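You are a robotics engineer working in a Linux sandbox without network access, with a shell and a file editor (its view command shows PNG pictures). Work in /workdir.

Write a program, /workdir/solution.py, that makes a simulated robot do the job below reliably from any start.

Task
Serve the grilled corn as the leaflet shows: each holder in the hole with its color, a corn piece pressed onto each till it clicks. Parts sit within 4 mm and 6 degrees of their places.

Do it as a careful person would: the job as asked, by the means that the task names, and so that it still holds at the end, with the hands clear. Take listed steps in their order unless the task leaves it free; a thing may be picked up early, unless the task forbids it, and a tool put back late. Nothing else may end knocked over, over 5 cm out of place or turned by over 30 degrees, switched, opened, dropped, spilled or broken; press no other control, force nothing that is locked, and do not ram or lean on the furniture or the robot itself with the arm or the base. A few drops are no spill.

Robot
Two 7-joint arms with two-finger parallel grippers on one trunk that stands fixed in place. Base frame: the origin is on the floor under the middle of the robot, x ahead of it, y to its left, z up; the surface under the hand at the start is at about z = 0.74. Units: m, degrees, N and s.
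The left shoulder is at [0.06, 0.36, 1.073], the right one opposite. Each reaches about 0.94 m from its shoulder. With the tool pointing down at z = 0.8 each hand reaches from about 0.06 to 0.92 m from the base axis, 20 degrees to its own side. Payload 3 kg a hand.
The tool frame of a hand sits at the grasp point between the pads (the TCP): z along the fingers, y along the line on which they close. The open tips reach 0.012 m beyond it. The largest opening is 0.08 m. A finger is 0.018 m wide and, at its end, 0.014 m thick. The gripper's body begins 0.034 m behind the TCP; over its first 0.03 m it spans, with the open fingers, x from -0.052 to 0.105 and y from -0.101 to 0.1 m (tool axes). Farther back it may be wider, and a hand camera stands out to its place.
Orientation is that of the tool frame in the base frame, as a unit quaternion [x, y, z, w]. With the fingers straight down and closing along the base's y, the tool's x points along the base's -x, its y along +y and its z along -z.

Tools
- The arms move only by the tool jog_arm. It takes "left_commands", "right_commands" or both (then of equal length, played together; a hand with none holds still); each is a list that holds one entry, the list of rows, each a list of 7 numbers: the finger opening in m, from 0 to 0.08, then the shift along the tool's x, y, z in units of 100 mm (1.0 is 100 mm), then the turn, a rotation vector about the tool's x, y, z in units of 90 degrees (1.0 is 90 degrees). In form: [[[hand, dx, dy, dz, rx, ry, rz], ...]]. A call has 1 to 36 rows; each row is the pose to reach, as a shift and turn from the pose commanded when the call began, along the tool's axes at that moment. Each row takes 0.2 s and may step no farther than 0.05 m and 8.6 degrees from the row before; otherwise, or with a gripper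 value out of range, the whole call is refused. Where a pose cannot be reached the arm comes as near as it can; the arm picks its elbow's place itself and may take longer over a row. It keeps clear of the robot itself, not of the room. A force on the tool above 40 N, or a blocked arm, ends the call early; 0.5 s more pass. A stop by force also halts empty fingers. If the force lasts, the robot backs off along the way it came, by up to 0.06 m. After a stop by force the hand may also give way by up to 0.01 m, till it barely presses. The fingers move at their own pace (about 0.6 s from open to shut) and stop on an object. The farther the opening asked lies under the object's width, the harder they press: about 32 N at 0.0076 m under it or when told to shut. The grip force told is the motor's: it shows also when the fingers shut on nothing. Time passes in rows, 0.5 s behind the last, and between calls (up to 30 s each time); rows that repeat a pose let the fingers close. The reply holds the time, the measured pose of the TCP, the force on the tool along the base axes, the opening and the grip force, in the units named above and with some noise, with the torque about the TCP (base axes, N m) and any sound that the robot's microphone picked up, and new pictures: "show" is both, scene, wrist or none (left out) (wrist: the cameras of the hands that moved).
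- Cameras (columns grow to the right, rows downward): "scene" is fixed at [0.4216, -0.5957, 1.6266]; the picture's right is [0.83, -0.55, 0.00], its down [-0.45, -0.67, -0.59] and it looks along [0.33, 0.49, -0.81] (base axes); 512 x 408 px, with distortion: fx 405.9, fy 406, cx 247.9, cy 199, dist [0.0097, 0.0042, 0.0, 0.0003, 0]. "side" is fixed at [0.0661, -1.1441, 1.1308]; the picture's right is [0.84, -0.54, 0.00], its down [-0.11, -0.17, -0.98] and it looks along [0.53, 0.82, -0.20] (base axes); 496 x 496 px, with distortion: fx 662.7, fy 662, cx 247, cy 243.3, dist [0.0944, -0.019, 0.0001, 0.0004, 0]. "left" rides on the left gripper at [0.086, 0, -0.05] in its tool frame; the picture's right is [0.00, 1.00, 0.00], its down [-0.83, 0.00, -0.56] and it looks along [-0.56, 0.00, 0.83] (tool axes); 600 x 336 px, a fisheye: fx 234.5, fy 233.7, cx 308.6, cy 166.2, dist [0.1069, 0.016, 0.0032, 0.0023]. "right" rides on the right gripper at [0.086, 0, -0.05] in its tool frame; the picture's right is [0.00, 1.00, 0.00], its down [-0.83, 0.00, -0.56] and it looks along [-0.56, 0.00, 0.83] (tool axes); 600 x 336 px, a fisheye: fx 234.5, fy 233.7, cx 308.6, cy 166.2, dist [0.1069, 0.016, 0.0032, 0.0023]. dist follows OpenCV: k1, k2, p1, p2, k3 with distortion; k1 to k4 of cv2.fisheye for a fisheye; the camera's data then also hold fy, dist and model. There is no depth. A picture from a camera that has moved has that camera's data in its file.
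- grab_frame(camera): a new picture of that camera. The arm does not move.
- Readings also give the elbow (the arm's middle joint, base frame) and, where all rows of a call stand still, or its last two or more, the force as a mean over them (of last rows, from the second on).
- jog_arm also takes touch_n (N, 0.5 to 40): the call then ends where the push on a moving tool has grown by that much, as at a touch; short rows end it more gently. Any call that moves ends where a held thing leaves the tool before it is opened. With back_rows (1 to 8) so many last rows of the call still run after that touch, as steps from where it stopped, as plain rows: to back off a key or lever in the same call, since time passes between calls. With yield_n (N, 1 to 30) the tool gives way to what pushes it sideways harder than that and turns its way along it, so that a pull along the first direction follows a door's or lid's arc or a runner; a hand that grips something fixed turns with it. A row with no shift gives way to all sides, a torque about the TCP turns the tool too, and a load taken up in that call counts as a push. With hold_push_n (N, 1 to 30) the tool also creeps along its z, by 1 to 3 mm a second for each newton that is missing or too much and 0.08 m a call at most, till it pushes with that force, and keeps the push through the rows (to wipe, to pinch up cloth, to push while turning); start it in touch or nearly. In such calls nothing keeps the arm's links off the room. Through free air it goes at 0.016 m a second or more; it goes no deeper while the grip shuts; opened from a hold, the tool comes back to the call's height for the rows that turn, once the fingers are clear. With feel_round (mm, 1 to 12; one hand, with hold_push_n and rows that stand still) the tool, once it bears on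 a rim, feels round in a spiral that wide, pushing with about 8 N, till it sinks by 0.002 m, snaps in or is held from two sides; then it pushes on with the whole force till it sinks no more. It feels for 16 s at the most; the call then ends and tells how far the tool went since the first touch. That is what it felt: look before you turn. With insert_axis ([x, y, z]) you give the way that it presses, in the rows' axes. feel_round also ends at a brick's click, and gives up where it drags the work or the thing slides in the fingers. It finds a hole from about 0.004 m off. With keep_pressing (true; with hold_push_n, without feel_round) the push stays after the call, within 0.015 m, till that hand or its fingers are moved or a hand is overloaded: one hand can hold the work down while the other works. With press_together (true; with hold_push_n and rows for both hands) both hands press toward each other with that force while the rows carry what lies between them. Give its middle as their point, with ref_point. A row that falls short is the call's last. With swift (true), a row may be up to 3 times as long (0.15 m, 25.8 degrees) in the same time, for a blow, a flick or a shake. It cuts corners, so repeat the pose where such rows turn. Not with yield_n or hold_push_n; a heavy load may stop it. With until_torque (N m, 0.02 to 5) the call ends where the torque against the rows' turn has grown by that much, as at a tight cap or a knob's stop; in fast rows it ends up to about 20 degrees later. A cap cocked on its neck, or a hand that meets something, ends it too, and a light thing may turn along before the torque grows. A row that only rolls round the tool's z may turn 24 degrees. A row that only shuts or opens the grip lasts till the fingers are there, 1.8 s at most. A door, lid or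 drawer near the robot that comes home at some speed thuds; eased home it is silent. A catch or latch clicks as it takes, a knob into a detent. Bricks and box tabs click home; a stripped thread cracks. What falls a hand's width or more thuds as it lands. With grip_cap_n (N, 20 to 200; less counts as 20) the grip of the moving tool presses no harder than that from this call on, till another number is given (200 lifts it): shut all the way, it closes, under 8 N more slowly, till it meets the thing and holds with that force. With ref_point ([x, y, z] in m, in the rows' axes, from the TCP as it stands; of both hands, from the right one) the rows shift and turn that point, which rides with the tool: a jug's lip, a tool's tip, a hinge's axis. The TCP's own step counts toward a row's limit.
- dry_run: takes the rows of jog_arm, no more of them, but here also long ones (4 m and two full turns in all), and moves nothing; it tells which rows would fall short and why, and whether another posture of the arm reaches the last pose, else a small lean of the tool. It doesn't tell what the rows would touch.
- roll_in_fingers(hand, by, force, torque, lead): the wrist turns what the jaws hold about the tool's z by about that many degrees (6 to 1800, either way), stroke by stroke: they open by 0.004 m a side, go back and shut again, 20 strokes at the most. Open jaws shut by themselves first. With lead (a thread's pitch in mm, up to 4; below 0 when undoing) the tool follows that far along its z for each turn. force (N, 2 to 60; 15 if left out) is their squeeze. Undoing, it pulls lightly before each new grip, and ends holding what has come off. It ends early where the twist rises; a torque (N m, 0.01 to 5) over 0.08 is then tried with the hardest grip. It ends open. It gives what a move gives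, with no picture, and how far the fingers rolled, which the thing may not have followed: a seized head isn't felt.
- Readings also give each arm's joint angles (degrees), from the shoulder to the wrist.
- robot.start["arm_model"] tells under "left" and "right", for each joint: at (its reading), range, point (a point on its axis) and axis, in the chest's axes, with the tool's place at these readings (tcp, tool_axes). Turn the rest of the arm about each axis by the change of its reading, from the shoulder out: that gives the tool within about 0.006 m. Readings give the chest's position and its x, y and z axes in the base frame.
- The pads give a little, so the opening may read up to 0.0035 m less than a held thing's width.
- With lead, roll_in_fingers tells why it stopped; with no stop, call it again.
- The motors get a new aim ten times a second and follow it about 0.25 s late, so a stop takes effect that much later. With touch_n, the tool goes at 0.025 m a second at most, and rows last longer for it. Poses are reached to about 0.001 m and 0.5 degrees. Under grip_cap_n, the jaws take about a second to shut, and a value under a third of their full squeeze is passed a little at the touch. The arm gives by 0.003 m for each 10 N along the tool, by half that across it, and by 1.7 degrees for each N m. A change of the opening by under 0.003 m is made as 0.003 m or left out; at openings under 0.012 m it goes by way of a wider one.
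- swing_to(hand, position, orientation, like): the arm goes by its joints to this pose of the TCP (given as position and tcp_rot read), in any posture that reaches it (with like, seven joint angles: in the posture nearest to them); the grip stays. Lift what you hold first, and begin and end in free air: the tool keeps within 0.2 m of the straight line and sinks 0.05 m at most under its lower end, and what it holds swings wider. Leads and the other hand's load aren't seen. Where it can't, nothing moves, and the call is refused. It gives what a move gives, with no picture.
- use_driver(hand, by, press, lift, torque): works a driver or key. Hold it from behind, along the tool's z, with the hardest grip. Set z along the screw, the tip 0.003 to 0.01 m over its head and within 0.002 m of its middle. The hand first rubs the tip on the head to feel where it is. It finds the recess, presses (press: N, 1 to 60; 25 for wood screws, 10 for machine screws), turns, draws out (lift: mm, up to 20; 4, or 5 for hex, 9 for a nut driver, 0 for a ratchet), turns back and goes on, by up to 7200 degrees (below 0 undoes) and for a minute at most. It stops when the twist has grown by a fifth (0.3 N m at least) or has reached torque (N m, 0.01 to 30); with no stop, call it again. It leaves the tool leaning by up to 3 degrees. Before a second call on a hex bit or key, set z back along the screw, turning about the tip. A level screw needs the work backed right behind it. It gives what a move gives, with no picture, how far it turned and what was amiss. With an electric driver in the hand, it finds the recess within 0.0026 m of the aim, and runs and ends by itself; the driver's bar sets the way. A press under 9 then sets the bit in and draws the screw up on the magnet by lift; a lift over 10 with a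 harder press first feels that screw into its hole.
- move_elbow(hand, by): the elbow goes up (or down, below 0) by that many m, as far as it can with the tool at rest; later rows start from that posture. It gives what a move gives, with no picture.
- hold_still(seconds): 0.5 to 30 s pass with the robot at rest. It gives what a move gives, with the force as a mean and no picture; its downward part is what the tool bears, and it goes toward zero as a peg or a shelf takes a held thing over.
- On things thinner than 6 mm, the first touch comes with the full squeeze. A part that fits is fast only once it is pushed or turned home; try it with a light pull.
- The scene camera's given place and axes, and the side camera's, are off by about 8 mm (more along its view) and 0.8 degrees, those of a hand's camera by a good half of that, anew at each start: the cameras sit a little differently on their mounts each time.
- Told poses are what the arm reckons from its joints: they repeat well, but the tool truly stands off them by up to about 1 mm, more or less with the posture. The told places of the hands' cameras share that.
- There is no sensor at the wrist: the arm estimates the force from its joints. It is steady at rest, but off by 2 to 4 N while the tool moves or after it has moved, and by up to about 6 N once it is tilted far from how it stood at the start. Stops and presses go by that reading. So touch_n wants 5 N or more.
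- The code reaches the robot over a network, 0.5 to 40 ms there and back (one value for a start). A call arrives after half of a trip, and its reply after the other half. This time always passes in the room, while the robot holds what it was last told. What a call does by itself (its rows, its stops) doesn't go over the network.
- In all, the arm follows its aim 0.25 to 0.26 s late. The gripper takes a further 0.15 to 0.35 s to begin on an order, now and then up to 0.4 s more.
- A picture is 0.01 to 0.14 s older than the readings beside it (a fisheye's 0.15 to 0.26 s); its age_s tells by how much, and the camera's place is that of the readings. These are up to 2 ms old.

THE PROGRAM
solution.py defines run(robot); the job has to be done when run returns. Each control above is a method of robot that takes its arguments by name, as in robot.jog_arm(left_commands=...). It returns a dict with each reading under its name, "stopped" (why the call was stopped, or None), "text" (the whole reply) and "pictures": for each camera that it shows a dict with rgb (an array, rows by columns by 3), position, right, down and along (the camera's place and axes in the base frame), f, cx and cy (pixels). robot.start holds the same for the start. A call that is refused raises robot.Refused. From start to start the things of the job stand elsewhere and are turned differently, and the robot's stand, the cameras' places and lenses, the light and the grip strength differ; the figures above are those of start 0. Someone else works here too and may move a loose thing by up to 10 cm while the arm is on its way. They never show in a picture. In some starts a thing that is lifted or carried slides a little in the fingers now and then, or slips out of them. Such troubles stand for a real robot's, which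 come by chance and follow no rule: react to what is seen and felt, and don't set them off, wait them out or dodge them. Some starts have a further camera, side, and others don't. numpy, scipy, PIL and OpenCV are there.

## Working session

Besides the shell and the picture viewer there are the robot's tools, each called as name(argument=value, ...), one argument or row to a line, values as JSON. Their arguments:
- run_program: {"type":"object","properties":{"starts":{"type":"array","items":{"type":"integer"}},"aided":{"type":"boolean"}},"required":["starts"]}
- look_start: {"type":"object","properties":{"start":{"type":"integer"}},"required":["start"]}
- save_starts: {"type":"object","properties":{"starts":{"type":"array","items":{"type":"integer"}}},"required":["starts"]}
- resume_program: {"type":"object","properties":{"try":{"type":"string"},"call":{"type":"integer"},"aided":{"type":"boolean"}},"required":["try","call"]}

Start 0 reads:
time: 0.0
left_position: [0.6317, 0.2145, 0.998]
left_tcp_rot: [0.0, 1.0, 0.0, 0.001]
left_wrist_force: [0.0, 0.0, 0.0]
left_torque: [0.0, 0.0, 0.0]
left_width: 0.0799
left_grasp_force: 0.1
left_joint angles: [8.4, 11.5, 6.1, 114.9, -1.5, 53.5, 15.3]
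left_elbow: [0.201, 0.3301, 1.366]
right_position: [0.459, -0.2305, 1.0766]
right_tcp_rot: [0.0, 1.0, 0.0, 0.0]
right_wrist_force: [0.0, 0.0, 0.0]
right_torque: [0.0, 0.0, 0.0]
right_width: 0.0799
right_grasp_force: 0.1
right_joint angles: [10.5, -22.7, 6.9, 141.3, 3.0, 61.2, 15.5]
right_elbow: [0.013, -0.3589, 1.396]
chest position: [-0.0001, -0.0001, 1.0728]
chest axes: [[1.0, 0.0004, 0.0], [-0.0004, 1.0, 0.0], [0.0, 0.0, 1.0]]
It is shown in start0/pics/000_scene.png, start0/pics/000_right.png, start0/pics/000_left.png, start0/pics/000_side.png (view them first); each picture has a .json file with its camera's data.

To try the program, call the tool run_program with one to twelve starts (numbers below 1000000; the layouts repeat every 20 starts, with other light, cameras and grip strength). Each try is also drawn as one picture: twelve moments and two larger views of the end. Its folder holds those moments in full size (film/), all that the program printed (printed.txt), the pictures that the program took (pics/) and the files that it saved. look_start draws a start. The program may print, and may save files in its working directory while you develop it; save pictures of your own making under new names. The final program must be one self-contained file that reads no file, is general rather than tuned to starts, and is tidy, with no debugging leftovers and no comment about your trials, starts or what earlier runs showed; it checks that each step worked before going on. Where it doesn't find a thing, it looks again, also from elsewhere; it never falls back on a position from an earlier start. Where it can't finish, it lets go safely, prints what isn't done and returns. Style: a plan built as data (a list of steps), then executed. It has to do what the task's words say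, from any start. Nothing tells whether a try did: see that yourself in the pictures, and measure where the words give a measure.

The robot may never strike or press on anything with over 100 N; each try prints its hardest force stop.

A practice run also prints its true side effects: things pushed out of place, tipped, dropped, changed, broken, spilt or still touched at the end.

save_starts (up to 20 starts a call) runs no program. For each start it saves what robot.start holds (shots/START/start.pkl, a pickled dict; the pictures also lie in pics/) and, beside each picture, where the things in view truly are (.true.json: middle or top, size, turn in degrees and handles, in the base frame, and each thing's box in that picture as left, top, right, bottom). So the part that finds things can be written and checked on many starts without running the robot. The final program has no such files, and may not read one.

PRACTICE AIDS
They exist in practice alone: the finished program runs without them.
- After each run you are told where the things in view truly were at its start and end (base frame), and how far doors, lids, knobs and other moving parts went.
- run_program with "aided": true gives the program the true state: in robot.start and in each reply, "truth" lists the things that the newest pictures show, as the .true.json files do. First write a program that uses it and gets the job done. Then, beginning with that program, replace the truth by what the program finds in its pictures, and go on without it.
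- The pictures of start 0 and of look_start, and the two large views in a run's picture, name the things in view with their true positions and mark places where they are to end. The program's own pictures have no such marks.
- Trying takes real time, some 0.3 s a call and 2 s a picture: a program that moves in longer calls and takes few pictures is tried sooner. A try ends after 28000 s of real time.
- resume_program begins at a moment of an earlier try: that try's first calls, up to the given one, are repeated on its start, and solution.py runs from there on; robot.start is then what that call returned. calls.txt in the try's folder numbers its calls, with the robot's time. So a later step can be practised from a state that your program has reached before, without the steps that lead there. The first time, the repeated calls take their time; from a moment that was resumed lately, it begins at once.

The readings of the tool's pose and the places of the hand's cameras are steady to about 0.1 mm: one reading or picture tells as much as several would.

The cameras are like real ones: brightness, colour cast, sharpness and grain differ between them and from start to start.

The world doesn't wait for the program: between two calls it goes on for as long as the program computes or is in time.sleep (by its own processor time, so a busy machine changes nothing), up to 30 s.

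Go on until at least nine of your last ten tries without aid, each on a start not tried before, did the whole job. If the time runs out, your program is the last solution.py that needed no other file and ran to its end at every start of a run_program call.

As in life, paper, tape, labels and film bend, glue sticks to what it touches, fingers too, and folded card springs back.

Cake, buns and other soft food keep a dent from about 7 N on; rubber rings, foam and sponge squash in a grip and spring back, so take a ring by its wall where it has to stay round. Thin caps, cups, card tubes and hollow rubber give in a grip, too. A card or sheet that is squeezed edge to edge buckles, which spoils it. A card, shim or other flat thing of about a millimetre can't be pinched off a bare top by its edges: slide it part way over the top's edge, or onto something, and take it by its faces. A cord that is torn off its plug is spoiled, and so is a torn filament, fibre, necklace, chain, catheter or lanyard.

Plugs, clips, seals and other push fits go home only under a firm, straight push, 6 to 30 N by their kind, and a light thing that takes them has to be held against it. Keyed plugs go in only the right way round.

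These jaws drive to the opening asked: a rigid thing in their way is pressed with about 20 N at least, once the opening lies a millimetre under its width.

```bash
cd /workdir; ls -laR . | head -50; cat start0/pics/*.json; nproc; free -g; python3 -V; pip list 2>/dev/null
```

```text
.:
total 16
drwxr-xr-x  4 agent agent 4096 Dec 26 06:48 .
drwxr-xr-x 22 root  root  4096 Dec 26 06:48 ..
drwxr-xr-x  2 agent agent 4096 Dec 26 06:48 pics
drwxr-xr-x  3 agent agent 4096 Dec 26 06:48 start0

./pics:
total 8
drwxr-xr-x 2 agent agent 4096 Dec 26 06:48 .
drwxr-xr-x 4 agent agent 4096 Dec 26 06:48 ..

./start0:
total 12
drwxr-xr-x 3 agent agent 4096 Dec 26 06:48 .
drwxr-xr-x 4 agent agent 4096 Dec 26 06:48 ..
drwxr-xr-x 2 agent agent 4096 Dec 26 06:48 pics

./start0/pics:
total 1260
drwxr-xr-x 2 agent agent   4096 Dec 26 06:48 .
drwxr-xr-x 3 agent agent   4096 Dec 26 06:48 ..
-rw-r--r-- 1 agent agent    268 Jan  1  1970 000_left.json
-rw-r--r-- 1 agent agent 290711 Jan  1  1970 000_left.png
-rw-r--r-- 1 agent agent    271 Jan  1  1970 000_right.json
-rw-r--r-- 1 agent agent 272238 Jan  1  1970 000_right.png
-rw-r--r-- 1 agent agent    273 Jan  1  1970 000_scene.json
-rw-r--r-- 1 agent agent 357388 Jan  1  1970 000_scene.png
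-rw-r--r-- 1 agent agent    276 Jan  1  1970 000_side.json
-rw-r--r-- 1 agent agent 337504 Jan  1  1970 000_side.png
{"position": [0.5461, 0.2147, 1.0489], "right": [0.0003, 1.0, -0.001], "down": [0.8248, 0.0003, 0.5653], "along": [0.5653, -0.001, -0.8248], "f": 234.5, "cx": 308.6, "cy": 166.2, "fy": 233.7, "dist": [0.1069, 0.016, 0.0032, 0.0023], "model": "fisheye", "age_s": 0.243}{"position": [0.3731, -0.2302, 1.1277], "right": [-0.0005, 1.0, -0.0004], "down": [0.8258, 0.0006, 0.5639], "along": [0.5639, -0.0001, -0.8258], "f": 234.5, "cx": 308.6, "cy": 166.2, "fy": 233.7, "dist": [0.1069, 0.016, 0.0032, 0.0023], "model": "fisheye", "age_s": 0.18}{"position": [0.4216, -0.5957, 1.6266], "right": [0.8323, -0.5543, 0.0], "down": [-0.4477, -0.6722, -0.5897], "along": [0.3269, 0.4908, -0.8076], "f": 405.9, "cx": 247.9, "cy": 199.0, "fy": 406.0, "dist": [0.0097, 0.0042, 0.0, 0.0003, 0], "model": "radial", "age_s": 0.091}{"position": [0.0661, -1.1441, 1.1308], "right": [0.8398, -0.5429, 0.0], "down": [-0.1104, -0.1708, -0.9791], "along": [0.5315, 0.8222, -0.2034], "f": 662.7, "cx": 247.0, "cy": 243.3, "fy": 662.0, "dist": [0.0944, -0.019, 0.0001, 0.0004, 0], "model": "radial", "age_s": 0.101}2
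               total        used        free      shared  buff/cache   available
Mem:               3           0           3           0           0           3
Swap:              0           0           0
Python 3.13.15
```

View /workdir/start0/pics/000_scene.png

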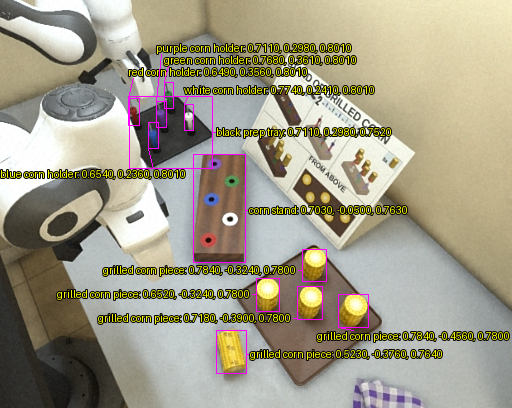

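View /workdir/start0/pics/000_right.png

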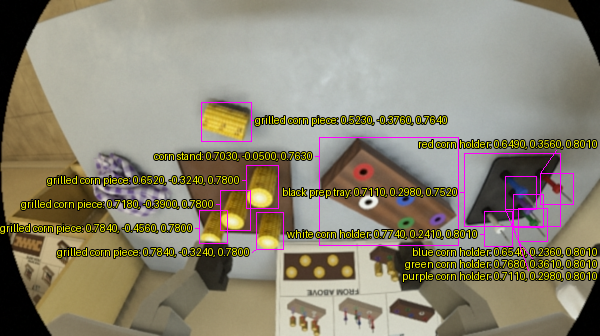

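View /workdir/start0/pics/000_left.png

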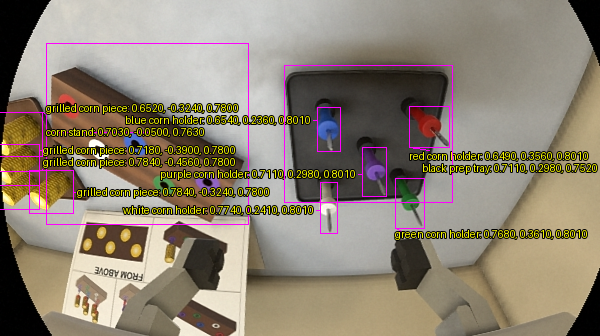

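View /workdir/start0/pics/000_side.png

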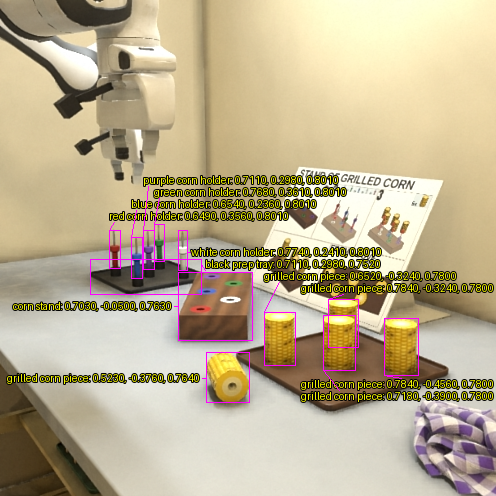

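save_starts(
  starts=[0,1,2,3,4,5,6,7,8,9,10,11,12,13,14,15,16,17,18,19],
)

```text
shots/0: start.pkl, pics/000_scene.true.json, pics/000_right.true.json, pics/000_left.true.json, pics/000_side.true.json
shots/1: start.pkl, pics/000_scene.true.json, pics/000_right.true.json, pics/000_left.true.json, pics/000_side.true.json
shots/2: start.pkl, pics/000_scene.true.json, pics/000_right.true.json, pics/000_left.true.json, pics/000_side.true.json
shots/3: start.pkl, pics/000_scene.true.json, pics/000_right.true.json, pics/000_left.true.json, pics/000_side.true.json
shots/4: start.pkl, pics/000_scene.true.json, pics/000_right.true.json, pics/000_left.true.json, pics/000_side.true.json
shots/5: start.pkl, pics/000_scene.true.json, pics/000_right.true.json, pics/000_left.true.json, pics/000_side.true.json
shots/6: start.pkl, pics/000_scene.true.json, pics/000_right.true.json, pics/000_left.true.json, pics/000_side.true.json
shots/7: start.pkl, pics/000_scene.true.json, pics/000_right.true.json, pics/000_left.true.json, pics/000_side.true.json
shots/8: start.pkl, pics/000_scene.true.json, pics/000_right.true.json, pics/000_left.true.json, pics/000_side.true.json
shots/9: start.pkl, pics/000_scene.true.json, pics/000_right.true.json, pics/000_left.true.json, pics/000_side.true.json
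shots/10: start.pkl, pics/000_scene.true.json, pics/000_right.true.json, pics/000_left.true.json, pics/000_side.true.json
shots/11: start.pkl, pics/000_scene.true.json, pics/000_right.true.json, pics/000_left.true.json, pics/000_side.true.json
shots/12: start.pkl, pics/000_scene.true.json, pics/000_right.true.json, pics/000_left.true.json, pics/000_side.true.json
shots/13: start.pkl, pics/000_scene.true.json, pics/000_right.true.json, pics/000_left.true.json, pics/000_side.true.json
shots/14: start.pkl, pics/000_scene.true.json, pics/000_right.true.json, pics/000_left.true.json, pics/000_side.true.json
shots/15: start.pkl, pics/000_scene.true.json, pics/000_right.true.json, pics/000_left.true.json, pics/000_side.true.json
shots/16: start.pkl, pics/000_scene.true.json, pics/000_right.true.json, pics/000_left.true.json, pics/000_side.true.json
shots/17: start.pkl, pics/000_scene.true.json, pics/000_right.true.json, pics/000_left.true.json, pics/000_side.true.json
shots/18: start.pkl, pics/000_scene.true.json, pics/000_right.true.json, pics/000_left.true.json, pics/000_side.true.json
shots/19: start.pkl, pics/000_scene.true.json, pics/000_right.true.json, pics/000_left.true.json, pics/000_side.true.json
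```

```bash
cd /workdir; ls shots/0 shots/0/pics; cat shots/0/pics/000_scene.true.json; echo; python3 -c "
import pickle,numpy as np
d=pickle.load(open('shots/0/start.pkl','rb'))
for k,v in d.items():
    if k=='pictures':
        for c,p in v.items(): print(c,{a:(b.shape if hasattr(b,'shape') else b) for a,b in p.items()})
    else: print(k,repr(v))
import cv2,scipy;print(cv2.__version__,scipy.__version__,np.__version__)
"; python3 -c "import torch" ; python3 -c "import sklearn"; python3 -c "import matplotlib"; python3 -c "import numba"; which gcc g++
```

```text
shots/0:
pics
start.pkl

shots/0/pics:
000_left.json
000_left.png
000_left.true.json
000_right.json
000_right.png
000_right.true.json
000_scene.json
000_scene.png
000_scene.true.json
000_side.json
000_side.png
000_side.true.json
{"time_s": 0.0, "things": [{"name": "corn stand", "centre": [0.703, -0.05, 0.763], "size": [0.31, 0.12, 0.047], "yaw": 55.0, "tilt": 0, "foot_top_z": [0.74, 0.787], "box": [193, 154, 245, 262]}, {"name": "red corn holder", "centre": [0.649, 0.356, 0.801], "size": [0.024, 0.024, 0.114], "yaw": -88.0, "tilt": 0, "foot_top_z": [0.744, 0.858], "box": [128, 98, 139, 125]}, {"name": "white corn holder", "centre": [0.774, 0.241, 0.801], "size": [0.024, 0.024, 0.114], "yaw": -88.0, "tilt": 0, "foot_top_z": [0.744, 0.858], "box": [184, 104, 193, 130]}, {"name": "blue corn holder", "centre": [0.654, 0.236, 0.801], "size": [0.024, 0.024, 0.114], "yaw": -88.0, "tilt": 0, "foot_top_z": [0.744, 0.858], "box": [148, 122, 158, 148]}, {"name": "green corn holder", "centre": [0.768, 0.361, 0.801], "size": [0.024, 0.024, 0.114], "yaw": -88.0, "tilt": 0, "foot_top_z": [0.744, 0.858], "box": [164, 82, 173, 108]}, {"name": "purple corn holder", "centre": [0.711, 0.298, 0.801], "size": [0.024, 0.024, 0.114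], "yaw": -88.0, "tilt": 0, "foot_top_z": [0.744, 0.858], "box": [156, 101, 166, 127]}, {"name": "grilled corn piece", "centre": [0.784, -0.324, 0.78], "size": [0.048, 0.048, 0.072], "yaw": 90.0, "tilt": 0, "foot_top_z": [0.744, 0.816], "box": [302, 249, 326, 281]}, {"name": "grilled corn piece", "centre": [0.784, -0.456, 0.78], "size": [0.048, 0.048, 0.072], "yaw": 90.0, "tilt": 0, "foot_top_z": [0.744, 0.816], "box": [338, 294, 368, 327]}, {"name": "grilled corn piece", "centre": [0.718, -0.39, 0.78], "size": [0.048, 0.048, 0.072], "yaw": 90.0, "tilt": 0, "foot_top_z": [0.744, 0.816], "box": [297, 286, 322, 319]}, {"name": "grilled corn piece", "centre": [0.652, -0.324, 0.78], "size": [0.048, 0.048, 0.072], "yaw": 90.0, "tilt": 0, "foot_top_z": [0.744, 0.816], "box": [256, 278, 279, 311]}, {"name": "grilled corn piece", "centre": [0.523, -0.376, 0.764], "size": [0.048, 0.048, 0.072], "yaw": 70.0, "tilt": 90, "foot_top_z": [0.74, 0.788], "box": [216, 330, 246, 373]}, {"name": "black prep tray", "centre": [0.711, 0.298, 0.752], "size": [0.22, 0.22, 0.024], "yaw": -88.0, "tilt": 0, "foot_top_z": [0.74, 0.764], "box": [129, 96, 212, 168]}]}
stopped None
text 'time: 0.0\nleft_position: [0.6317, 0.2145, 0.998]\nleft_tcp_rot: [0.0, 1.0, 0.0, 0.001]\nleft_wrist_force: [0.0, 0.0, 0.0]\nleft_torque: [0.0, 0.0, 0.0]\nleft_width: 0.0799\nleft_grasp_force: 0.1\nleft_joint angles: [8.4, 11.5, 6.1, 114.9, -1.5, 53.5, 15.3]\nleft_elbow: [0.201, 0.3301, 1.366]\nright_position: [0.459, -0.2305, 1.0766]\nright_tcp_rot: [0.0, 1.0, 0.0, 0.0]\nright_wrist_force: [0.0, 0.0, 0.0]\nright_torque: [0.0, 0.0, 0.0]\nright_width: 0.0799\nright_grasp_force: 0.1\nright_joint angles: [10.5, -22.7, 6.9, 141.3, 3.0, 61.2, 15.5]\nright_elbow: [0.013, -0.3589, 1.396]\nchest position: [-0.0001, -0.0001, 1.0728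]\nchest axes: [[1.0, 0.0004, 0.0], [-0.0004, 1.0, 0.0], [0.0, 0.0, 1.0]]'
time 0.0
left_position [0.6317, 0.2145, 0.998]
left_tcp_rot [0.0, 1.0, 0.0, 0.001]
left_wrist_force [0.0, 0.0, 0.0]
left_torque [0.0, 0.0, 0.0]
left_width 0.0799
left_grasp_force 0.1
left_joint angles [8.4, 11.5, 6.1, 114.9, -1.5, 53.5, 15.3]
left_elbow [0.201, 0.3301, 1.366]
right_position [0.459, -0.2305, 1.0766]
right_tcp_rot [0.0, 1.0, 0.0, 0.0]
right_wrist_force [0.0, 0.0, 0.0]
right_torque [0.0, 0.0, 0.0]
right_width 0.0799
right_grasp_force 0.1
right_joint angles [10.5, -22.7, 6.9, 141.3, 3.0, 61.2, 15.5]
right_elbow [0.013, -0.3589, 1.396]
chest position [-0.0001, -0.0001, 1.0728]
chest axes [[1.0, 0.0004, 0.0], [-0.0004, 1.0, 0.0], [0.0, 0.0, 1.0]]
scene {'position': (3,), 'right': (3,), 'down': (3,), 'along': (3,), 'f': 405.9, 'cx': 247.9, 'cy': 199.0, 'fy': 406.0, 'dist': (5,), 'model': 'radial', 'age_s': 0.091, 'rgb': (408, 512, 3)}
right {'position': (3,), 'right': (3,), 'down': (3,), 'along': (3,), 'f': 234.5, 'cx': 308.6, 'cy': 166.2, 'fy': 233.7, 'dist': (4,), 'model': 'fisheye', 'age_s': 0.18, 'rgb': (336, 600, 3)}
left {'position': (3,), 'right': (3,), 'down': (3,), 'along': (3,), 'f': 234.5, 'cx': 308.6, 'cy': 166.2, 'fy': 233.7, 'dist': (4,), 'model': 'fisheye', 'age_s': 0.243, 'rgb': (336, 600, 3)}
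side {'position': (3,), 'right': (3,), 'down': (3,), 'along': (3,), 'f': 662.7, 'cx': 247.0, 'cy': 243.3, 'fy': 662.0, 'dist': (5,), 'model': 'radial', 'age_s': 0.101, 'rgb': (496, 496, 3)}
arm_model {'left': {'at': [8.43, 11.52, 6.13, 114.92, -1.52, 53.52, 15.32], 'range': [[-164.0, 164.0], [-99.0, 99.0], [-164.0, 164.0], [6.0, 174.0], [-164.0, 164.0], [-33.0, 179.0], [-209.0, 119.0]], 'point': [[0.06, 0.36, 0.0], [0.06, 0.36, 0.0], [0.1224, 0.3508, 0.3096], [0.2007, 0.3303, 0.2932], [0.5466, 0.2377, 0.132], [0.5466, 0.2377, 0.132], [0.6317, 0.2143, 0.0251]], 'axis': [[0.0, 0.0, -1.0], [0.1466, 0.9892, 0.0], [-0.1976, 0.0293, -0.9798], [0.2492, 0.9682, -0.0213], [-0.7766, 0.213, 0.593], [0.2645, 0.9644, 0.0001], [-0.0019, 0.0004, 1.0]], 'slides': [False, False, False, False, False, False, False], 'tcp': [0.6319, 0.2143, -0.0749], 'tool_axes': [[-1.0, 0.0004, -0.0019], [0.0004, 1.0, -0.0004], [0.0019, -0.0004, -1.0]]}, 'right': {'at': [10.54, -22.7, 6.93, 141.33, 3.05, 61.24, 15.45], 'range': [[-164.0, 164.0], [-99.0, 99.0], [-164.0, 164.0], [6.0, 174.0], [-164.0, 164.0], [-33.0, 179.0], [-209.0, 119.0]], 'point': [[0.06, -0.36, 0.0], [0.06, -0.36, 0.0], [-0.0599, -0.3823, 0.2915], [0.0126, -0.3587, 0.3231], [0.3741, -0.2541, 0.2107], [0.3741, -0.2541, 0.2107], [0.4589, -0.2306, 0.1037]], 'axis': [[0.0, 0.0, 1.0], [-0.1829, 0.9831, 0.0], [-0.3794, -0.0706, 0.9225], [-0.291, 0.9556, -0.0466], [0.845, 0.2339, -0.4809], [-0.2667, 0.9638, 0.0], [0.0002, 0.0001, -1.0]], 'slides': [False, False, False, False, False, False, False], 'tcp': [0.4589, -0.2306, 0.0037], 'tool_axes': [[-1.0, -0.0003, -0.0002], [-0.0003, 1.0, 0.0001], [0.0002, 0.0001, -1.0]]}}
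4.12.0 1.16.1 2.3.5Traceback (most recent call last):
  File "<string>", line 1, in <module>
    import torch
ModuleNotFoundError: No module named 'torch'
Traceback (most recent call last):
  File "<string>", line 1, in <module>
    import sklearn
ModuleNotFoundError: No module named 'sklearn'
Traceback (most recent call last):
  File "<string>", line 1, in <module>
    import matplotlib
ModuleNotFoundError: No module named 'matplotlib'
Traceback (most recent call last):
  File "<string>", line 1, in <module>
    import numba
ModuleNotFoundError: No module named 'numba'
which: no gcc in (/usr/local/sbin:/usr/local/bin:/usr/sbin:/usr/bin:/sbin:/bin)
which: no g++ in (/usr/local/sbin:/usr/local/bin:/usr/sbin:/usr/bin:/sbin:/bin)
```

```bash
cd /workdir; mkdir -p dev view; cat > dev/summ.py <<'E'
import json,glob,pickle,numpy as np,cv2
ims=[]
for s in range(20):
    d=pickle.load(open(f'shots/{s}/start.pkl','rb'))
    th={}
    for f in glob.glob(f'shots/{s}/pics/*.true.json'):
        for t in json.load(open(f))['things']:
            th[(t['name'],tuple(t['centre']))]=t
    print('==',s,list(d['pictures']),d['left_position'],d['right_position'],d['chest position'], d['pictures']['scene']['position'],d['pictures']['scene']['rgb'].shape,d['pictures']['left']['rgb'].shape,d['pictures']['left']['f'])
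    for k in sorted(th):
        t=th[k]; print('  ',t['name'][:14].ljust(14),t['centre'],t['size'],t['yaw'],t['tilt'],t['foot_top_z'])
    ims.append(cv2.resize(d['pictures']['scene']['rgb'],(512,408)))
for i in range(0,20,6):
    b=ims[i:i+6]; b+= [np.zeros_like(ims[0])]*(6-len(b))
    cv2.imwrite(f'view/sc{i}.png',np.vstack([np.hstack(b[:3]),np.hstack(b[3:])])[...,::-1])
E
python3 dev/summ.py
```

```text
== 0 ['scene', 'right', 'left', 'side'] [0.6317, 0.2145, 0.998] [0.459, -0.2305, 1.0766] [-0.0001, -0.0001, 1.0728] [ 0.4216 -0.5957  1.6266] (408, 512, 3) (336, 600, 3) 234.5
   black prep tra [0.711, 0.298, 0.752] [0.22, 0.22, 0.024] -88.0 0 [0.74, 0.764]
   blue corn hold [0.654, 0.236, 0.801] [0.024, 0.024, 0.114] -88.0 0 [0.744, 0.858]
   corn stand     [0.703, -0.05, 0.763] [0.31, 0.12, 0.047] 55.0 0 [0.74, 0.787]
   green corn hol [0.768, 0.361, 0.801] [0.024, 0.024, 0.114] -88.0 0 [0.744, 0.858]
   grilled corn p [0.523, -0.376, 0.764] [0.048, 0.048, 0.072] 70.0 90 [0.74, 0.788]
   grilled corn p [0.652, -0.324, 0.78] [0.048, 0.048, 0.072] 90.0 0 [0.744, 0.816]
   grilled corn p [0.718, -0.39, 0.78] [0.048, 0.048, 0.072] 90.0 0 [0.744, 0.816]
   grilled corn p [0.784, -0.456, 0.78] [0.048, 0.048, 0.072] 90.0 0 [0.744, 0.816]
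   grilled corn p [0.784, -0.324, 0.78] [0.048, 0.048, 0.072] 90.0 0 [0.744, 0.816]
   purple corn ho [0.711, 0.298, 0.801] [0.024, 0.024, 0.114] -88.0 0 [0.744, 0.858]
   red corn holde [0.649, 0.356, 0.801] [0.024, 0.024, 0.114] -88.0 0 [0.744, 0.858]
   white corn hol [0.774, 0.241, 0.801] [0.024, 0.024, 0.114] -88.0 0 [0.744, 0.858]
== 1 ['scene', 'right', 'left', 'side'] [0.6371, 0.2807, 1.085] [0.6214, -0.2589, 0.9988] [0.0001, -0.0002, 1.073] [0.1849 0.663  1.4077] (408, 512, 3) (336, 600, 3) 234.5
   black prep tra [0.672, 0.372, 0.752] [0.22, 0.22, 0.024] -98.0 0 [0.74, 0.764]
   blue corn hold [0.604, 0.321, 0.801] [0.024, 0.024, 0.114] -98.0 0 [0.744, 0.858]
   brown prep tra [0.669, -0.259, 0.745] [0.24, 0.24, 0.011] -93.0 0 [0.74, 0.751]
   corn leaflet   [0.913, 0.08, 0.873] [0.42, 0.193, 0.265] -90.0 0 [0.74, 1.005]
   corn stand     [0.631, 0.002, 0.763] [0.31, 0.12, 0.047] 169.0 0 [0.74, 0.787]
   green corn hol [0.74, 0.423, 0.801] [0.024, 0.024, 0.114] -98.0 0 [0.744, 0.858]
   grilled corn p [0.593, -0.34, 0.768] [0.048, 0.048, 0.072] 145.0 90 [0.744, 0.792]
   grilled corn p [0.607, -0.189, 0.78] [0.048, 0.048, 0.072] 87.0 0 [0.744, 0.816]
   grilled corn p [0.669, -0.259, 0.78] [0.048, 0.048, 0.072] 87.0 0 [0.744, 0.816]
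   grilled corn p [0.731, -0.329, 0.78] [0.048, 0.048, 0.072] 87.0 0 [0.744, 0.816]
   grilled corn p [0.739, -0.197, 0.78] [0.048, 0.048, 0.072] 87.0 0 [0.744, 0.816]Traceback (most recent call last):
  File "/workdir/dev/summ.py", line 11, in <module>
    t=th[k]; print('  ',t['name'][:14].ljust(14),t['centre'],t['size'],t['yaw'],t['tilt'],t['foot_top_z'])
                                                             ~^^^^^^^^
KeyError: 'size'
```

```bash
cd /workdir; cat shots/1/pics/000_right.true.json | tr '{' '\n' | tail -8; sed -i "s/t\['size'\],t\['yaw'\],t\['tilt'\],t\['foot_top_z'\]/t.get('size') if 'stand' in t['name'] or 'tray' in t['name'] or 'leaf' in t['name'] else '',t.get('yaw'),t.get('tilt'),t.get('foot_top_z')/" dev/summ.py; python3 dev/summ.py | grep -v "corn ho" 
```

```text
"name": "grilled corn piece", "centre": [0.731, -0.329, 0.78], "size": [0.048, 0.048, 0.072], "yaw": 87.0, "tilt": 0, "foot_top_z": [0.744, 0.816], "box": [239, 145, 280, 202]}, 
"name": "grilled corn piece", "centre": [0.669, -0.259, 0.78], "size": [0.048, 0.048, 0.072], "yaw": 87.0, "tilt": 0, "foot_top_z": [0.744, 0.816], "box": [290, 106, 331, 165]}, 
"name": "grilled corn piece", "centre": [0.607, -0.189, 0.78], "size": [0.048, 0.048, 0.072], "yaw": 87.0, "tilt": 0, "foot_top_z": [0.744, 0.816], "box": [344, 61, 399, 118]}, 
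"name": "grilled corn piece", "centre": [0.593, -0.34, 0.768], "size": [0.048, 0.048, 0.072], "yaw": 145.0, "tilt": 90, "foot_top_z": [0.744, 0.792], "box": [212, 35, 276, 110]}, 
"name": "brown prep tray", "centre": [0.669, -0.259, 0.745], "size": [0.24, 0.24, 0.011], "yaw": -93.0, "tilt": 0, "foot_top_z": [0.74, 0.751], "box": [212, 32, 414, 191]}, 
"name": "black prep tray", "centre": [0.672, 0.372, 0.752], "size": [0.22, 0.22, 0.024], "yaw": -98.0, "tilt": 0, "foot_top_z": [0.74, 0.764], "box": [540, 61, 622, 187]}, 
"name": "napkin", "centre": [0.626, -0.534, 0.757], "corners": [[0.545, -0.535, 0.741], [0.647, -0.621, 0.745], [0.736, -0.507, 0.747], [0.661, -0.41, 0.743]], "top_z": 0.794, "own_corners": [[0.604, -0.535, 0.74], [0.559, -0.607, 0.741], [0.653, -0.536, 0.741], [0.661, -0.41, 0.743]], "lies_open": 0.23, "box": [73, 32, 213, 165]}, 
"name": "corn leaflet", "centre": [0.913, 0.08, 0.873], "size": [0.42, 0.193, 0.265], "yaw": -90.0, "tilt": 0, "foot_top_z": [0.74, 1.005], "box": [357, 189, 596, 355]}]}== 0 ['scene', 'right', 'left', 'side'] [0.6317, 0.2145, 0.998] [0.459, -0.2305, 1.0766] [-0.0001, -0.0001, 1.0728] [ 0.4216 -0.5957  1.6266] (408, 512, 3) (336, 600, 3) 234.5
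   black prep tra [0.711, 0.298, 0.752] [0.22, 0.22, 0.024] -88.0 0 [0.74, 0.764]
   corn stand     [0.703, -0.05, 0.763] [0.31, 0.12, 0.047] 55.0 0 [0.74, 0.787]
   grilled corn p [0.523, -0.376, 0.764]  70.0 90 [0.74, 0.788]
   grilled corn p [0.652, -0.324, 0.78]  90.0 0 [0.744, 0.816]
   grilled corn p [0.718, -0.39, 0.78]  90.0 0 [0.744, 0.816]
   grilled corn p [0.784, -0.456, 0.78]  90.0 0 [0.744, 0.816]
   grilled corn p [0.784, -0.324, 0.78]  90.0 0 [0.744, 0.816]
== 1 ['scene', 'right', 'left', 'side'] [0.6371, 0.2807, 1.085] [0.6214, -0.2589, 0.9988] [0.0001, -0.0002, 1.073] [0.1849 0.663  1.4077] (408, 512, 3) (336, 600, 3) 234.5
   black prep tra [0.672, 0.372, 0.752] [0.22, 0.22, 0.024] -98.0 0 [0.74, 0.764]
   brown prep tra [0.669, -0.259, 0.745] [0.24, 0.24, 0.011] -93.0 0 [0.74, 0.751]
   corn leaflet   [0.913, 0.08, 0.873] [0.42, 0.193, 0.265] -90.0 0 [0.74, 1.005]
   corn stand     [0.631, 0.002, 0.763] [0.31, 0.12, 0.047] 169.0 0 [0.74, 0.787]
   grilled corn p [0.593, -0.34, 0.768]  145.0 90 [0.744, 0.792]
   grilled corn p [0.607, -0.189, 0.78]  87.0 0 [0.744, 0.816]
   grilled corn p [0.669, -0.259, 0.78]  87.0 0 [0.744, 0.816]
   grilled corn p [0.731, -0.329, 0.78]  87.0 0 [0.744, 0.816]
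   grilled corn p [0.739, -0.197, 0.78]  87.0 0 [0.744, 0.816]
   napkin         [0.626, -0.534, 0.757]  None None None
== 2 ['scene', 'right', 'left', 'side'] [0.383, 0.6284, 1.0582] [0.4791, -0.271, 1.0674] [-0.0, -0.0, 1.0729] [ 0.7116 -0.7513  1.468 ] (408, 512, 3) (336, 600, 3) 234.5
   brown prep tra [0.666, -0.302, 0.745] [0.24, 0.24, 0.011] -96.0 0 [0.74, 0.751]
   corn stand     [0.619, -0.008, 0.763] [0.31, 0.12, 0.047] -169.0 0 [0.74, 0.787]
   grilled corn p [0.608, -0.374, 0.768]  -60.0 90 [0.744, 0.792]
   grilled corn p [0.608, -0.23, 0.78]  84.0 0 [0.744, 0.816]
   grilled corn p [0.666, -0.302, 0.78]  84.0 0 [0.744, 0.816]
   grilled corn p [0.725, -0.375, 0.78]  84.0 0 [0.744, 0.816]
   grilled corn p [0.739, -0.243, 0.78]  84.0 0 [0.744, 0.816]
== 3 ['scene', 'right', 'left', 'side'] [0.5564, 0.2088, 1.0935] [0.5612, -0.2421, 1.0333] [0.0001, -0.0001, 1.073] [0.8958 0.4679 1.6723] (408, 512, 3) (336, 600, 3) 234.5
   black prep tra [0.641, 0.357, 0.752] [0.22, 0.22, 0.024] -76.0 0 [0.74, 0.764]
   brown prep tra [0.677, -0.294, 0.745] [0.24, 0.24, 0.011] -92.0 0 [0.74, 0.751]
   corn stand     [0.623, 0.031, 0.763] [0.31, 0.12, 0.047] 77.0 0 [0.74, 0.787]
   grilled corn p [0.459, -0.244, 0.764]  163.0 90 [0.74, 0.788]
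   grilled corn p [0.613, -0.225, 0.78]  88.0 0 [0.744, 0.816]
   grilled corn p [0.677, -0.294, 0.78]  88.0 0 [0.744, 0.816]
   grilled corn p [0.741, -0.362, 0.78]  88.0 0 [0.744, 0.816]
   grilled corn p [0.745, -0.23, 0.78]  88.0 0 [0.744, 0.816]
   napkin         [0.626, -0.584, 0.757]  None None None
== 4 ['scene', 'right', 'left', 'side'] [0.5224, 0.0285, 1.0161] [0.4661, -0.3728, 1.0021] [0.0001, 0.0, 1.0731] [ 0.5888 -0.8691  1.4397] (408, 512, 3) (336, 600, 3) 234.5
   black prep tra [0.713, 0.224, 0.752] [0.22, 0.22, 0.024] -79.0 0 [0.74, 0.764]
   brown prep tra [0.718, -0.44, 0.745] [0.24, 0.24, 0.011] -90.0 0 [0.74, 0.751]
   corn stand     [0.681, -0.203, 0.763] [0.31, 0.12, 0.047] 15.0 0 [0.74, 0.787]
   grilled corn p [0.522, -0.505, 0.764]  55.0 90 [0.74, 0.788]
   grilled corn p [0.652, -0.374, 0.78]  90.0 0 [0.744, 0.816]
   grilled corn p [0.718, -0.44, 0.78]  90.0 0 [0.744, 0.816]
   grilled corn p [0.784, -0.506, 0.78]  90.0 0 [0.744, 0.816]
   grilled corn p [0.784, -0.374, 0.78]  90.0 0 [0.744, 0.816]
== 5 ['scene', 'right', 'left', 'side'] [0.5682, 0.1765, 1.0828] [0.574, -0.2805, 1.0] [0.0001, -0.0001, 1.073] [ 0.5029 -0.5596  1.5753] (408, 512, 3) (336, 600, 3) 234.5
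   black prep tra [0.764, 0.343, 0.752] [0.22, 0.22, 0.024] -102.0 0 [0.74, 0.764]
   brown prep tra [0.762, -0.272, 0.745] [0.24, 0.24, 0.011] -86.0 0 [0.74, 0.751]
   corn stand     [0.7, 0.026, 0.763] [0.31, 0.12, 0.047] 144.0 0 [0.74, 0.787]
   grilled corn p [0.692, -0.21, 0.78]  94.0 0 [0.744, 0.816]
   grilled corn p [0.719, -0.348, 0.768]  78.0 90 [0.734, 0.802]
   grilled corn p [0.762, -0.272, 0.78]  94.0 0 [0.744, 0.816]
   grilled corn p [0.823, -0.202, 0.78]  94.0 0 [0.744, 0.816]
   grilled corn p [0.832, -0.333, 0.78]  94.0 0 [0.744, 0.816]
   napkin         [0.726, -0.584, 0.757]  None None None
== 6 ['scene', 'right', 'left', 'side'] [0.5061, 0.194, 1.0437] [0.5433, -0.2579, 1.0467] [0.0001, 0.0002, 1.073] [ 0.7984 -0.5141  1.6452] (408, 512, 3) (336, 600, 3) 234.5
   black prep tra [0.644, 0.293, 0.752] [0.22, 0.22, 0.024] -85.0 0 [0.74, 0.764]
   brown prep tra [0.647, -0.323, 0.745] [0.24, 0.24, 0.011] -82.0 0 [0.74, 0.751]
   corn stand     [0.61, -0.005, 0.763] [0.31, 0.12, 0.047] 83.0 0 [0.74, 0.787]
   grilled corn p [0.572, -0.267, 0.78]  98.0 0 [0.744, 0.816]
   grilled corn p [0.613, -0.4, 0.768]  54.0 90 [0.744, 0.792]
   grilled corn p [0.647, -0.323, 0.78]  98.0 0 [0.744, 0.816]
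   grilled corn p [0.702, -0.248, 0.78]  98.0 0 [0.744, 0.816]
   grilled corn p [0.721, -0.379, 0.78]  98.0 0 [0.744, 0.816]
== 7 ['scene', 'right', 'left', 'side'] [0.4082, 0.5942, 1.0046] [0.4624, -0.2654, 1.0917] [-0.0002, 0.0, 1.0731] [0.1887 0.536  1.7381] (408, 512, 3) (336, 600, 3) 234.5
   brown prep tra [0.668, -0.354, 0.745] [0.24, 0.24, 0.011] -93.0 0 [0.74, 0.751]
   corn stand     [0.606, -0.098, 0.763] [0.31, 0.12, 0.047] -168.0 0 [0.74, 0.787]
   grilled corn p [0.574, -0.396, 0.768]  72.0 90 [0.744, 0.792]
   grilled corn p [0.605, -0.285, 0.78]  87.0 0 [0.744, 0.816]
   grilled corn p [0.668, -0.354, 0.78]  87.0 0 [0.744, 0.816]
   grilled corn p [0.731, -0.423, 0.78]  87.0 0 [0.744, 0.816]
   grilled corn p [0.737, -0.291, 0.78]  87.0 0 [0.744, 0.816]
== 8 ['scene', 'right', 'left', 'side'] [0.5851, 0.1744, 1.0008] [0.4422, -0.2756, 1.1014] [0.0, -0.0001, 1.0729] [ 0.9154 -0.4525  1.6579] (408, 512, 3) (336, 600, 3) 234.5
   black prep tra [0.663, 0.31, 0.752] [0.22, 0.22, 0.024] -94.0 0 [0.74, 0.764]
   brown prep tra [0.668, -0.34, 0.745] [0.24, 0.24, 0.011] -90.0 0 [0.74, 0.751]
   corn leaflet   [0.908, -0.079, 0.873] [0.42, 0.193, 0.265] -91.0 0 [0.74, 1.005]
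   corn stand     [0.622, -0.022, 0.763] [0.31, 0.12, 0.047] 106.0 0 [0.74, 0.787]
   grilled corn p [0.493, -0.335, 0.764]  -100.0 90 [0.74, 0.788]
   grilled corn p [0.602, -0.274, 0.78]  90.0 0 [0.744, 0.816]
   grilled corn p [0.668, -0.34, 0.78]  90.0 0 [0.744, 0.816]
   grilled corn p [0.734, -0.406, 0.78]  90.0 0 [0.744, 0.816]
   grilled corn p [0.734, -0.274, 0.78]  90.0 0 [0.744, 0.816]
== 9 ['scene', 'right', 'left', 'side'] [0.3252, 0.5171, 1.0591] [0.5635, -0.3885, 1.0682] [0.0002, -0.0, 1.0732] [ 0.624  -0.691   1.7136] (408, 512, 3) (336, 600, 3) 234.5
   brown prep tra [0.693, -0.432, 0.745] [0.24, 0.24, 0.011] -89.0 0 [0.74, 0.751]
   corn stand     [0.649, -0.123, 0.763] [0.31, 0.12, 0.047] -133.0 0 [0.74, 0.787]
   grilled corn p [0.623, -0.46, 0.768]  -59.0 90 [0.744, 0.792]
   grilled corn p [0.626, -0.367, 0.78]  91.0 0 [0.744, 0.816]
   grilled corn p [0.693, -0.432, 0.78]  91.0 0 [0.744, 0.816]
   grilled corn p [0.758, -0.365, 0.78]  91.0 0 [0.744, 0.816]
   grilled corn p [0.76, -0.497, 0.78]  91.0 0 [0.744, 0.816]
== 10 ['scene', 'right', 'left', 'side'] [0.5454, 0.2949, 1.0724] [0.5067, -0.2149, 1.0791] [-0.0, 0.0001, 1.0729] [ 0.7057 -0.7059  1.4665] (408, 512, 3) (336, 600, 3) 234.5
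   black prep tra [0.669, 0.376, 0.752] [0.22, 0.22, 0.024] -85.0 0 [0.74, 0.764]
   brown prep tra [0.666, -0.307, 0.745] [0.24, 0.24, 0.011] -93.0 0 [0.74, 0.751]
   corn stand     [0.698, 0.021, 0.763] [0.31, 0.12, 0.047] 98.0 0 [0.74, 0.787]
   grilled corn p [0.482, -0.233, 0.764]  139.0 90 [0.736, 0.792]
   grilled corn p [0.603, -0.237, 0.78]  87.0 0 [0.744, 0.816]
   grilled corn p [0.666, -0.307, 0.78]  87.0 0 [0.744, 0.816]
   grilled corn p [0.728, -0.376, 0.78]  87.0 0 [0.744, 0.816]
   grilled corn p [0.735, -0.245, 0.78]  87.0 0 [0.744, 0.816]
== 11 ['scene', 'right', 'left', 'side'] [0.5433, 0.1168, 1.0157] [0.5878, -0.3265, 1.012] [0.0001, -0.0001, 1.0729] [0.7853 0.6047 1.5298] (408, 512, 3) (336, 600, 3) 234.5
   black prep tra [0.703, 0.274, 0.752] [0.22, 0.22, 0.024] -93.0 0 [0.74, 0.764]
   brown prep tra [0.725, -0.338, 0.745] [0.24, 0.24, 0.011] -92.0 0 [0.74, 0.751]
   corn stand     [0.65, -0.009, 0.763] [0.31, 0.12, 0.047] 16.0 0 [0.74, 0.787]
   grilled corn p [0.489, -0.387, 0.764]  95.0 90 [0.74, 0.788]
   grilled corn p [0.661, -0.27, 0.78]  88.0 0 [0.744, 0.816]
   grilled corn p [0.725, -0.338, 0.78]  88.0 0 [0.744, 0.816]
   grilled corn p [0.789, -0.406, 0.78]  88.0 0 [0.744, 0.816]
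   grilled corn p [0.793, -0.274, 0.78]  88.0 0 [0.744, 0.816]
   napkin         [0.676, -0.634, 0.757]  None None None
== 12 ['scene', 'right', 'left', 'side'] [0.5055, 0.1386, 1.095] [0.5326, -0.3019, 1.0202] [-0.0, -0.0002, 1.0731] [ 0.8582 -0.7033  1.5075] (408, 512, 3) (336, 600, 3) 234.5
   black prep tra [0.678, 0.25, 0.752] [0.22, 0.22, 0.024] -93.0 0 [0.74, 0.764]
   brown prep tra [0.66, -0.383, 0.745] [0.24, 0.24, 0.011] -91.0 0 [0.74, 0.751]
   corn stand     [0.611, -0.024, 0.763] [0.31, 0.12, 0.047] 161.0 0 [0.74, 0.787]
   grilled corn p [0.476, -0.399, 0.764]  -173.0 90 [0.737, 0.791]
   grilled corn p [0.596, -0.315, 0.78]  89.0 0 [0.744, 0.816]
   grilled corn p [0.66, -0.383, 0.78]  89.0 0 [0.744, 0.816]
   grilled corn p [0.725, -0.451, 0.78]  89.0 0 [0.744, 0.816]
   grilled corn p [0.728, -0.319, 0.78]  89.0 0 [0.744, 0.816]
== 13 ['scene', 'right', 'left', 'side'] [0.5285, 0.1059, 1.049] [0.5079, -0.3377, 1.0787] [0.0002, 0.0, 1.073] [0.8729 0.5124 1.6143] (408, 512, 3) (336, 600, 3) 234.5
   black prep tra [0.716, 0.288, 0.752] [0.22, 0.22, 0.024] -85.0 0 [0.74, 0.764]
   brown prep tra [0.727, -0.382, 0.745] [0.24, 0.24, 0.011] -90.0 0 [0.74, 0.751]
   corn stand     [0.668, -0.016, 0.763] [0.31, 0.12, 0.047] -176.0 0 [0.74, 0.787]
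   grilled corn p [0.534, -0.383, 0.764]  -9.0 90 [0.74, 0.788]
   grilled corn p [0.661, -0.316, 0.78]  90.0 0 [0.744, 0.816]
   grilled corn p [0.727, -0.382, 0.78]  90.0 0 [0.744, 0.816]
   grilled corn p [0.793, -0.448, 0.78]  90.0 0 [0.744, 0.816]
   grilled corn p [0.793, -0.316, 0.78]  90.0 0 [0.744, 0.816]
== 14 ['scene', 'right', 'left', 'side'] [0.6145, 0.2093, 1.0327] [0.5401, -0.2133, 1.105] [-0.0002, -0.0001, 1.0729] [ 0.619  -0.6206  1.6078] (408, 512, 3) (336, 600, 3) 234.5
   black prep tra [0.653, 0.329, 0.752] [0.22, 0.22, 0.024] -68.0 0 [0.74, 0.764]
   brown prep tra [0.674, -0.321, 0.745] [0.24, 0.24, 0.011] -88.0 0 [0.74, 0.751]
   corn leaflet   [0.912, -0.027, 0.873] [0.42, 0.193, 0.265] -90.0 0 [0.74, 1.005]
   corn stand     [0.626, -0.024, 0.763] [0.31, 0.12, 0.047] -26.0 0 [0.74, 0.787]
   grilled corn p [0.45, -0.394, 0.764]  -108.0 90 [0.74, 0.788]
   grilled corn p [0.606, -0.257, 0.78]  92.0 0 [0.744, 0.816]
   grilled corn p [0.674, -0.321, 0.78]  92.0 0 [0.744, 0.816]
   grilled corn p [0.738, -0.253, 0.78]  92.0 0 [0.744, 0.816]
   grilled corn p [0.742, -0.385, 0.78]  92.0 0 [0.744, 0.816]
== 15 ['scene', 'right', 'left', 'side'] [0.534, 0.2028, 1.0732] [0.536, -0.3323, 1.0928] [-0.0, 0.0, 1.073] [ 0.6291 -0.7025  1.4996] (408, 512, 3) (336, 600, 3) 234.5
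   black prep tra [0.655, 0.308, 0.752] [0.22, 0.22, 0.024] -82.0 0 [0.74, 0.764]
   brown prep tra [0.662, -0.326, 0.745] [0.24, 0.24, 0.011] -93.0 0 [0.74, 0.751]
   corn stand     [0.657, -0.001, 0.763] [0.31, 0.12, 0.047] 62.0 0 [0.74, 0.787]
   grilled corn p [0.573, -0.366, 0.768]  -99.0 90 [0.744, 0.792]
   grilled corn p [0.599, -0.256, 0.78]  87.0 0 [0.744, 0.816]
   grilled corn p [0.662, -0.326, 0.78]  87.0 0 [0.744, 0.816]
   grilled corn p [0.725, -0.395, 0.78]  87.0 0 [0.744, 0.816]
   grilled corn p [0.731, -0.263, 0.78]  87.0 0 [0.744, 0.816]
== 16 ['scene', 'right', 'left', 'side'] [0.6072, 0.1796, 1.0847] [0.5988, -0.3445, 1.0514] [-0.0001, -0.0001, 1.073] [ 0.1085 -0.5876  1.441 ] (408, 512, 3) (336, 600, 3) 234.5
   black prep tra [0.666, 0.285, 0.752] [0.22, 0.22, 0.024] -76.0 0 [0.74, 0.764]
   brown prep tra [0.642, -0.332, 0.745] [0.24, 0.24, 0.011] -98.0 0 [0.74, 0.751]
   corn leaflet   [0.913, -0.02, 0.873] [0.42, 0.193, 0.265] -90.0 0 [0.74, 1.005]
   corn stand     [0.599, -0.009, 0.763] [0.31, 0.12, 0.047] -2.0 0 [0.74, 0.787]
   grilled corn p [0.548, -0.387, 0.768]  -70.0 90 [0.744, 0.792]
   grilled corn p [0.587, -0.257, 0.78]  82.0 0 [0.744, 0.816]
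   grilled corn p [0.642, -0.332, 0.78]  82.0 0 [0.744, 0.816]
   grilled corn p [0.698, -0.407, 0.78]  82.0 0 [0.744, 0.816]
   grilled corn p [0.717, -0.276, 0.78]  82.0 0 [0.744, 0.816]
   napkin         [0.626, -0.634, 0.757]  None None None
== 17 ['scene', 'right', 'left', 'side'] [0.5605, 0.2131, 1.0268] [0.543, -0.3012, 1.105] [-0.0001, -0.0001, 1.0731] [ 0.6316 -0.7557  1.532 ] (408, 512, 3) (336, 600, 3) 234.5
   black prep tra [0.727, 0.28, 0.752] [0.22, 0.22, 0.024] -85.0 0 [0.74, 0.764]
   brown prep tra [0.72, -0.4, 0.745] [0.24, 0.24, 0.011] -91.0 0 [0.74, 0.751]
   corn stand     [0.696, -0.066, 0.763] [0.31, 0.12, 0.047] 87.0 0 [0.74, 0.787]
   grilled corn p [0.557, -0.34, 0.764]  114.0 90 [0.74, 0.788]
   grilled corn p [0.655, -0.333, 0.78]  89.0 0 [0.744, 0.816]
   grilled corn p [0.72, -0.4, 0.78]  89.0 0 [0.744, 0.816]
   grilled corn p [0.785, -0.467, 0.78]  89.0 0 [0.744, 0.816]
   grilled corn p [0.787, -0.335, 0.78]  89.0 0 [0.744, 0.816]
== 18 ['scene', 'right', 'left', 'side'] [0.6313, 0.272, 1.064] [0.5873, -0.2378, 1.0188] [0.0, -0.0001, 1.073] [0.9279 0.6469 1.5672] (408, 512, 3) (336, 600, 3) 234.5
   black prep tra [0.706, 0.384, 0.752] [0.22, 0.22, 0.024] -66.0 0 [0.74, 0.764]
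   brown prep tra [0.709, -0.266, 0.745] [0.24, 0.24, 0.011] -85.0 0 [0.74, 0.751]
   corn stand     [0.673, 0.02, 0.763] [0.31, 0.12, 0.047] 37.0 0 [0.74, 0.787]
   grilled corn p [0.638, -0.205, 0.78]  95.0 0 [0.744, 0.816]
   grilled corn p [0.642, -0.301, 0.768]  -100.0 90 [0.744, 0.792]
   grilled corn p [0.709, -0.266, 0.78]  95.0 0 [0.744, 0.816]
   grilled corn p [0.77, -0.195, 0.78]  95.0 0 [0.744, 0.816]
   grilled corn p [0.78, -0.326, 0.78]  95.0 0 [0.744, 0.816]
   napkin         [0.676, -0.584, 0.757]  None None None
== 19 ['scene', 'right', 'left', 'side'] [0.5455, 0.286, 1.0064] [0.4977, -0.1409, 1.0645] [0.0002, 0.0, 1.073] [ 0.6476 -0.929   1.6733] (408, 512, 3) (336, 600, 3) 234.5
   black prep tra [0.653, 0.412, 0.752] [0.22, 0.22, 0.024] -80.0 0 [0.74, 0.764]
   brown prep tra [0.648, -0.234, 0.745] [0.24, 0.24, 0.011] -103.0 0 [0.74, 0.751]
   corn stand     [0.62, 0.061, 0.763] [0.31, 0.12, 0.047] -169.0 0 [0.74, 0.787]
   grilled corn p [0.56, -0.268, 0.768]  57.0 90 [0.744, 0.792]
   grilled corn p [0.598, -0.155, 0.78]  77.0 0 [0.744, 0.816]
   grilled corn p [0.648, -0.234, 0.78]  77.0 0 [0.744, 0.816]
   grilled corn p [0.697, -0.313, 0.78]  77.0 0 [0.744, 0.816]
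   grilled corn p [0.727, -0.185, 0.78]  77.0 0 [0.744, 0.816]
```

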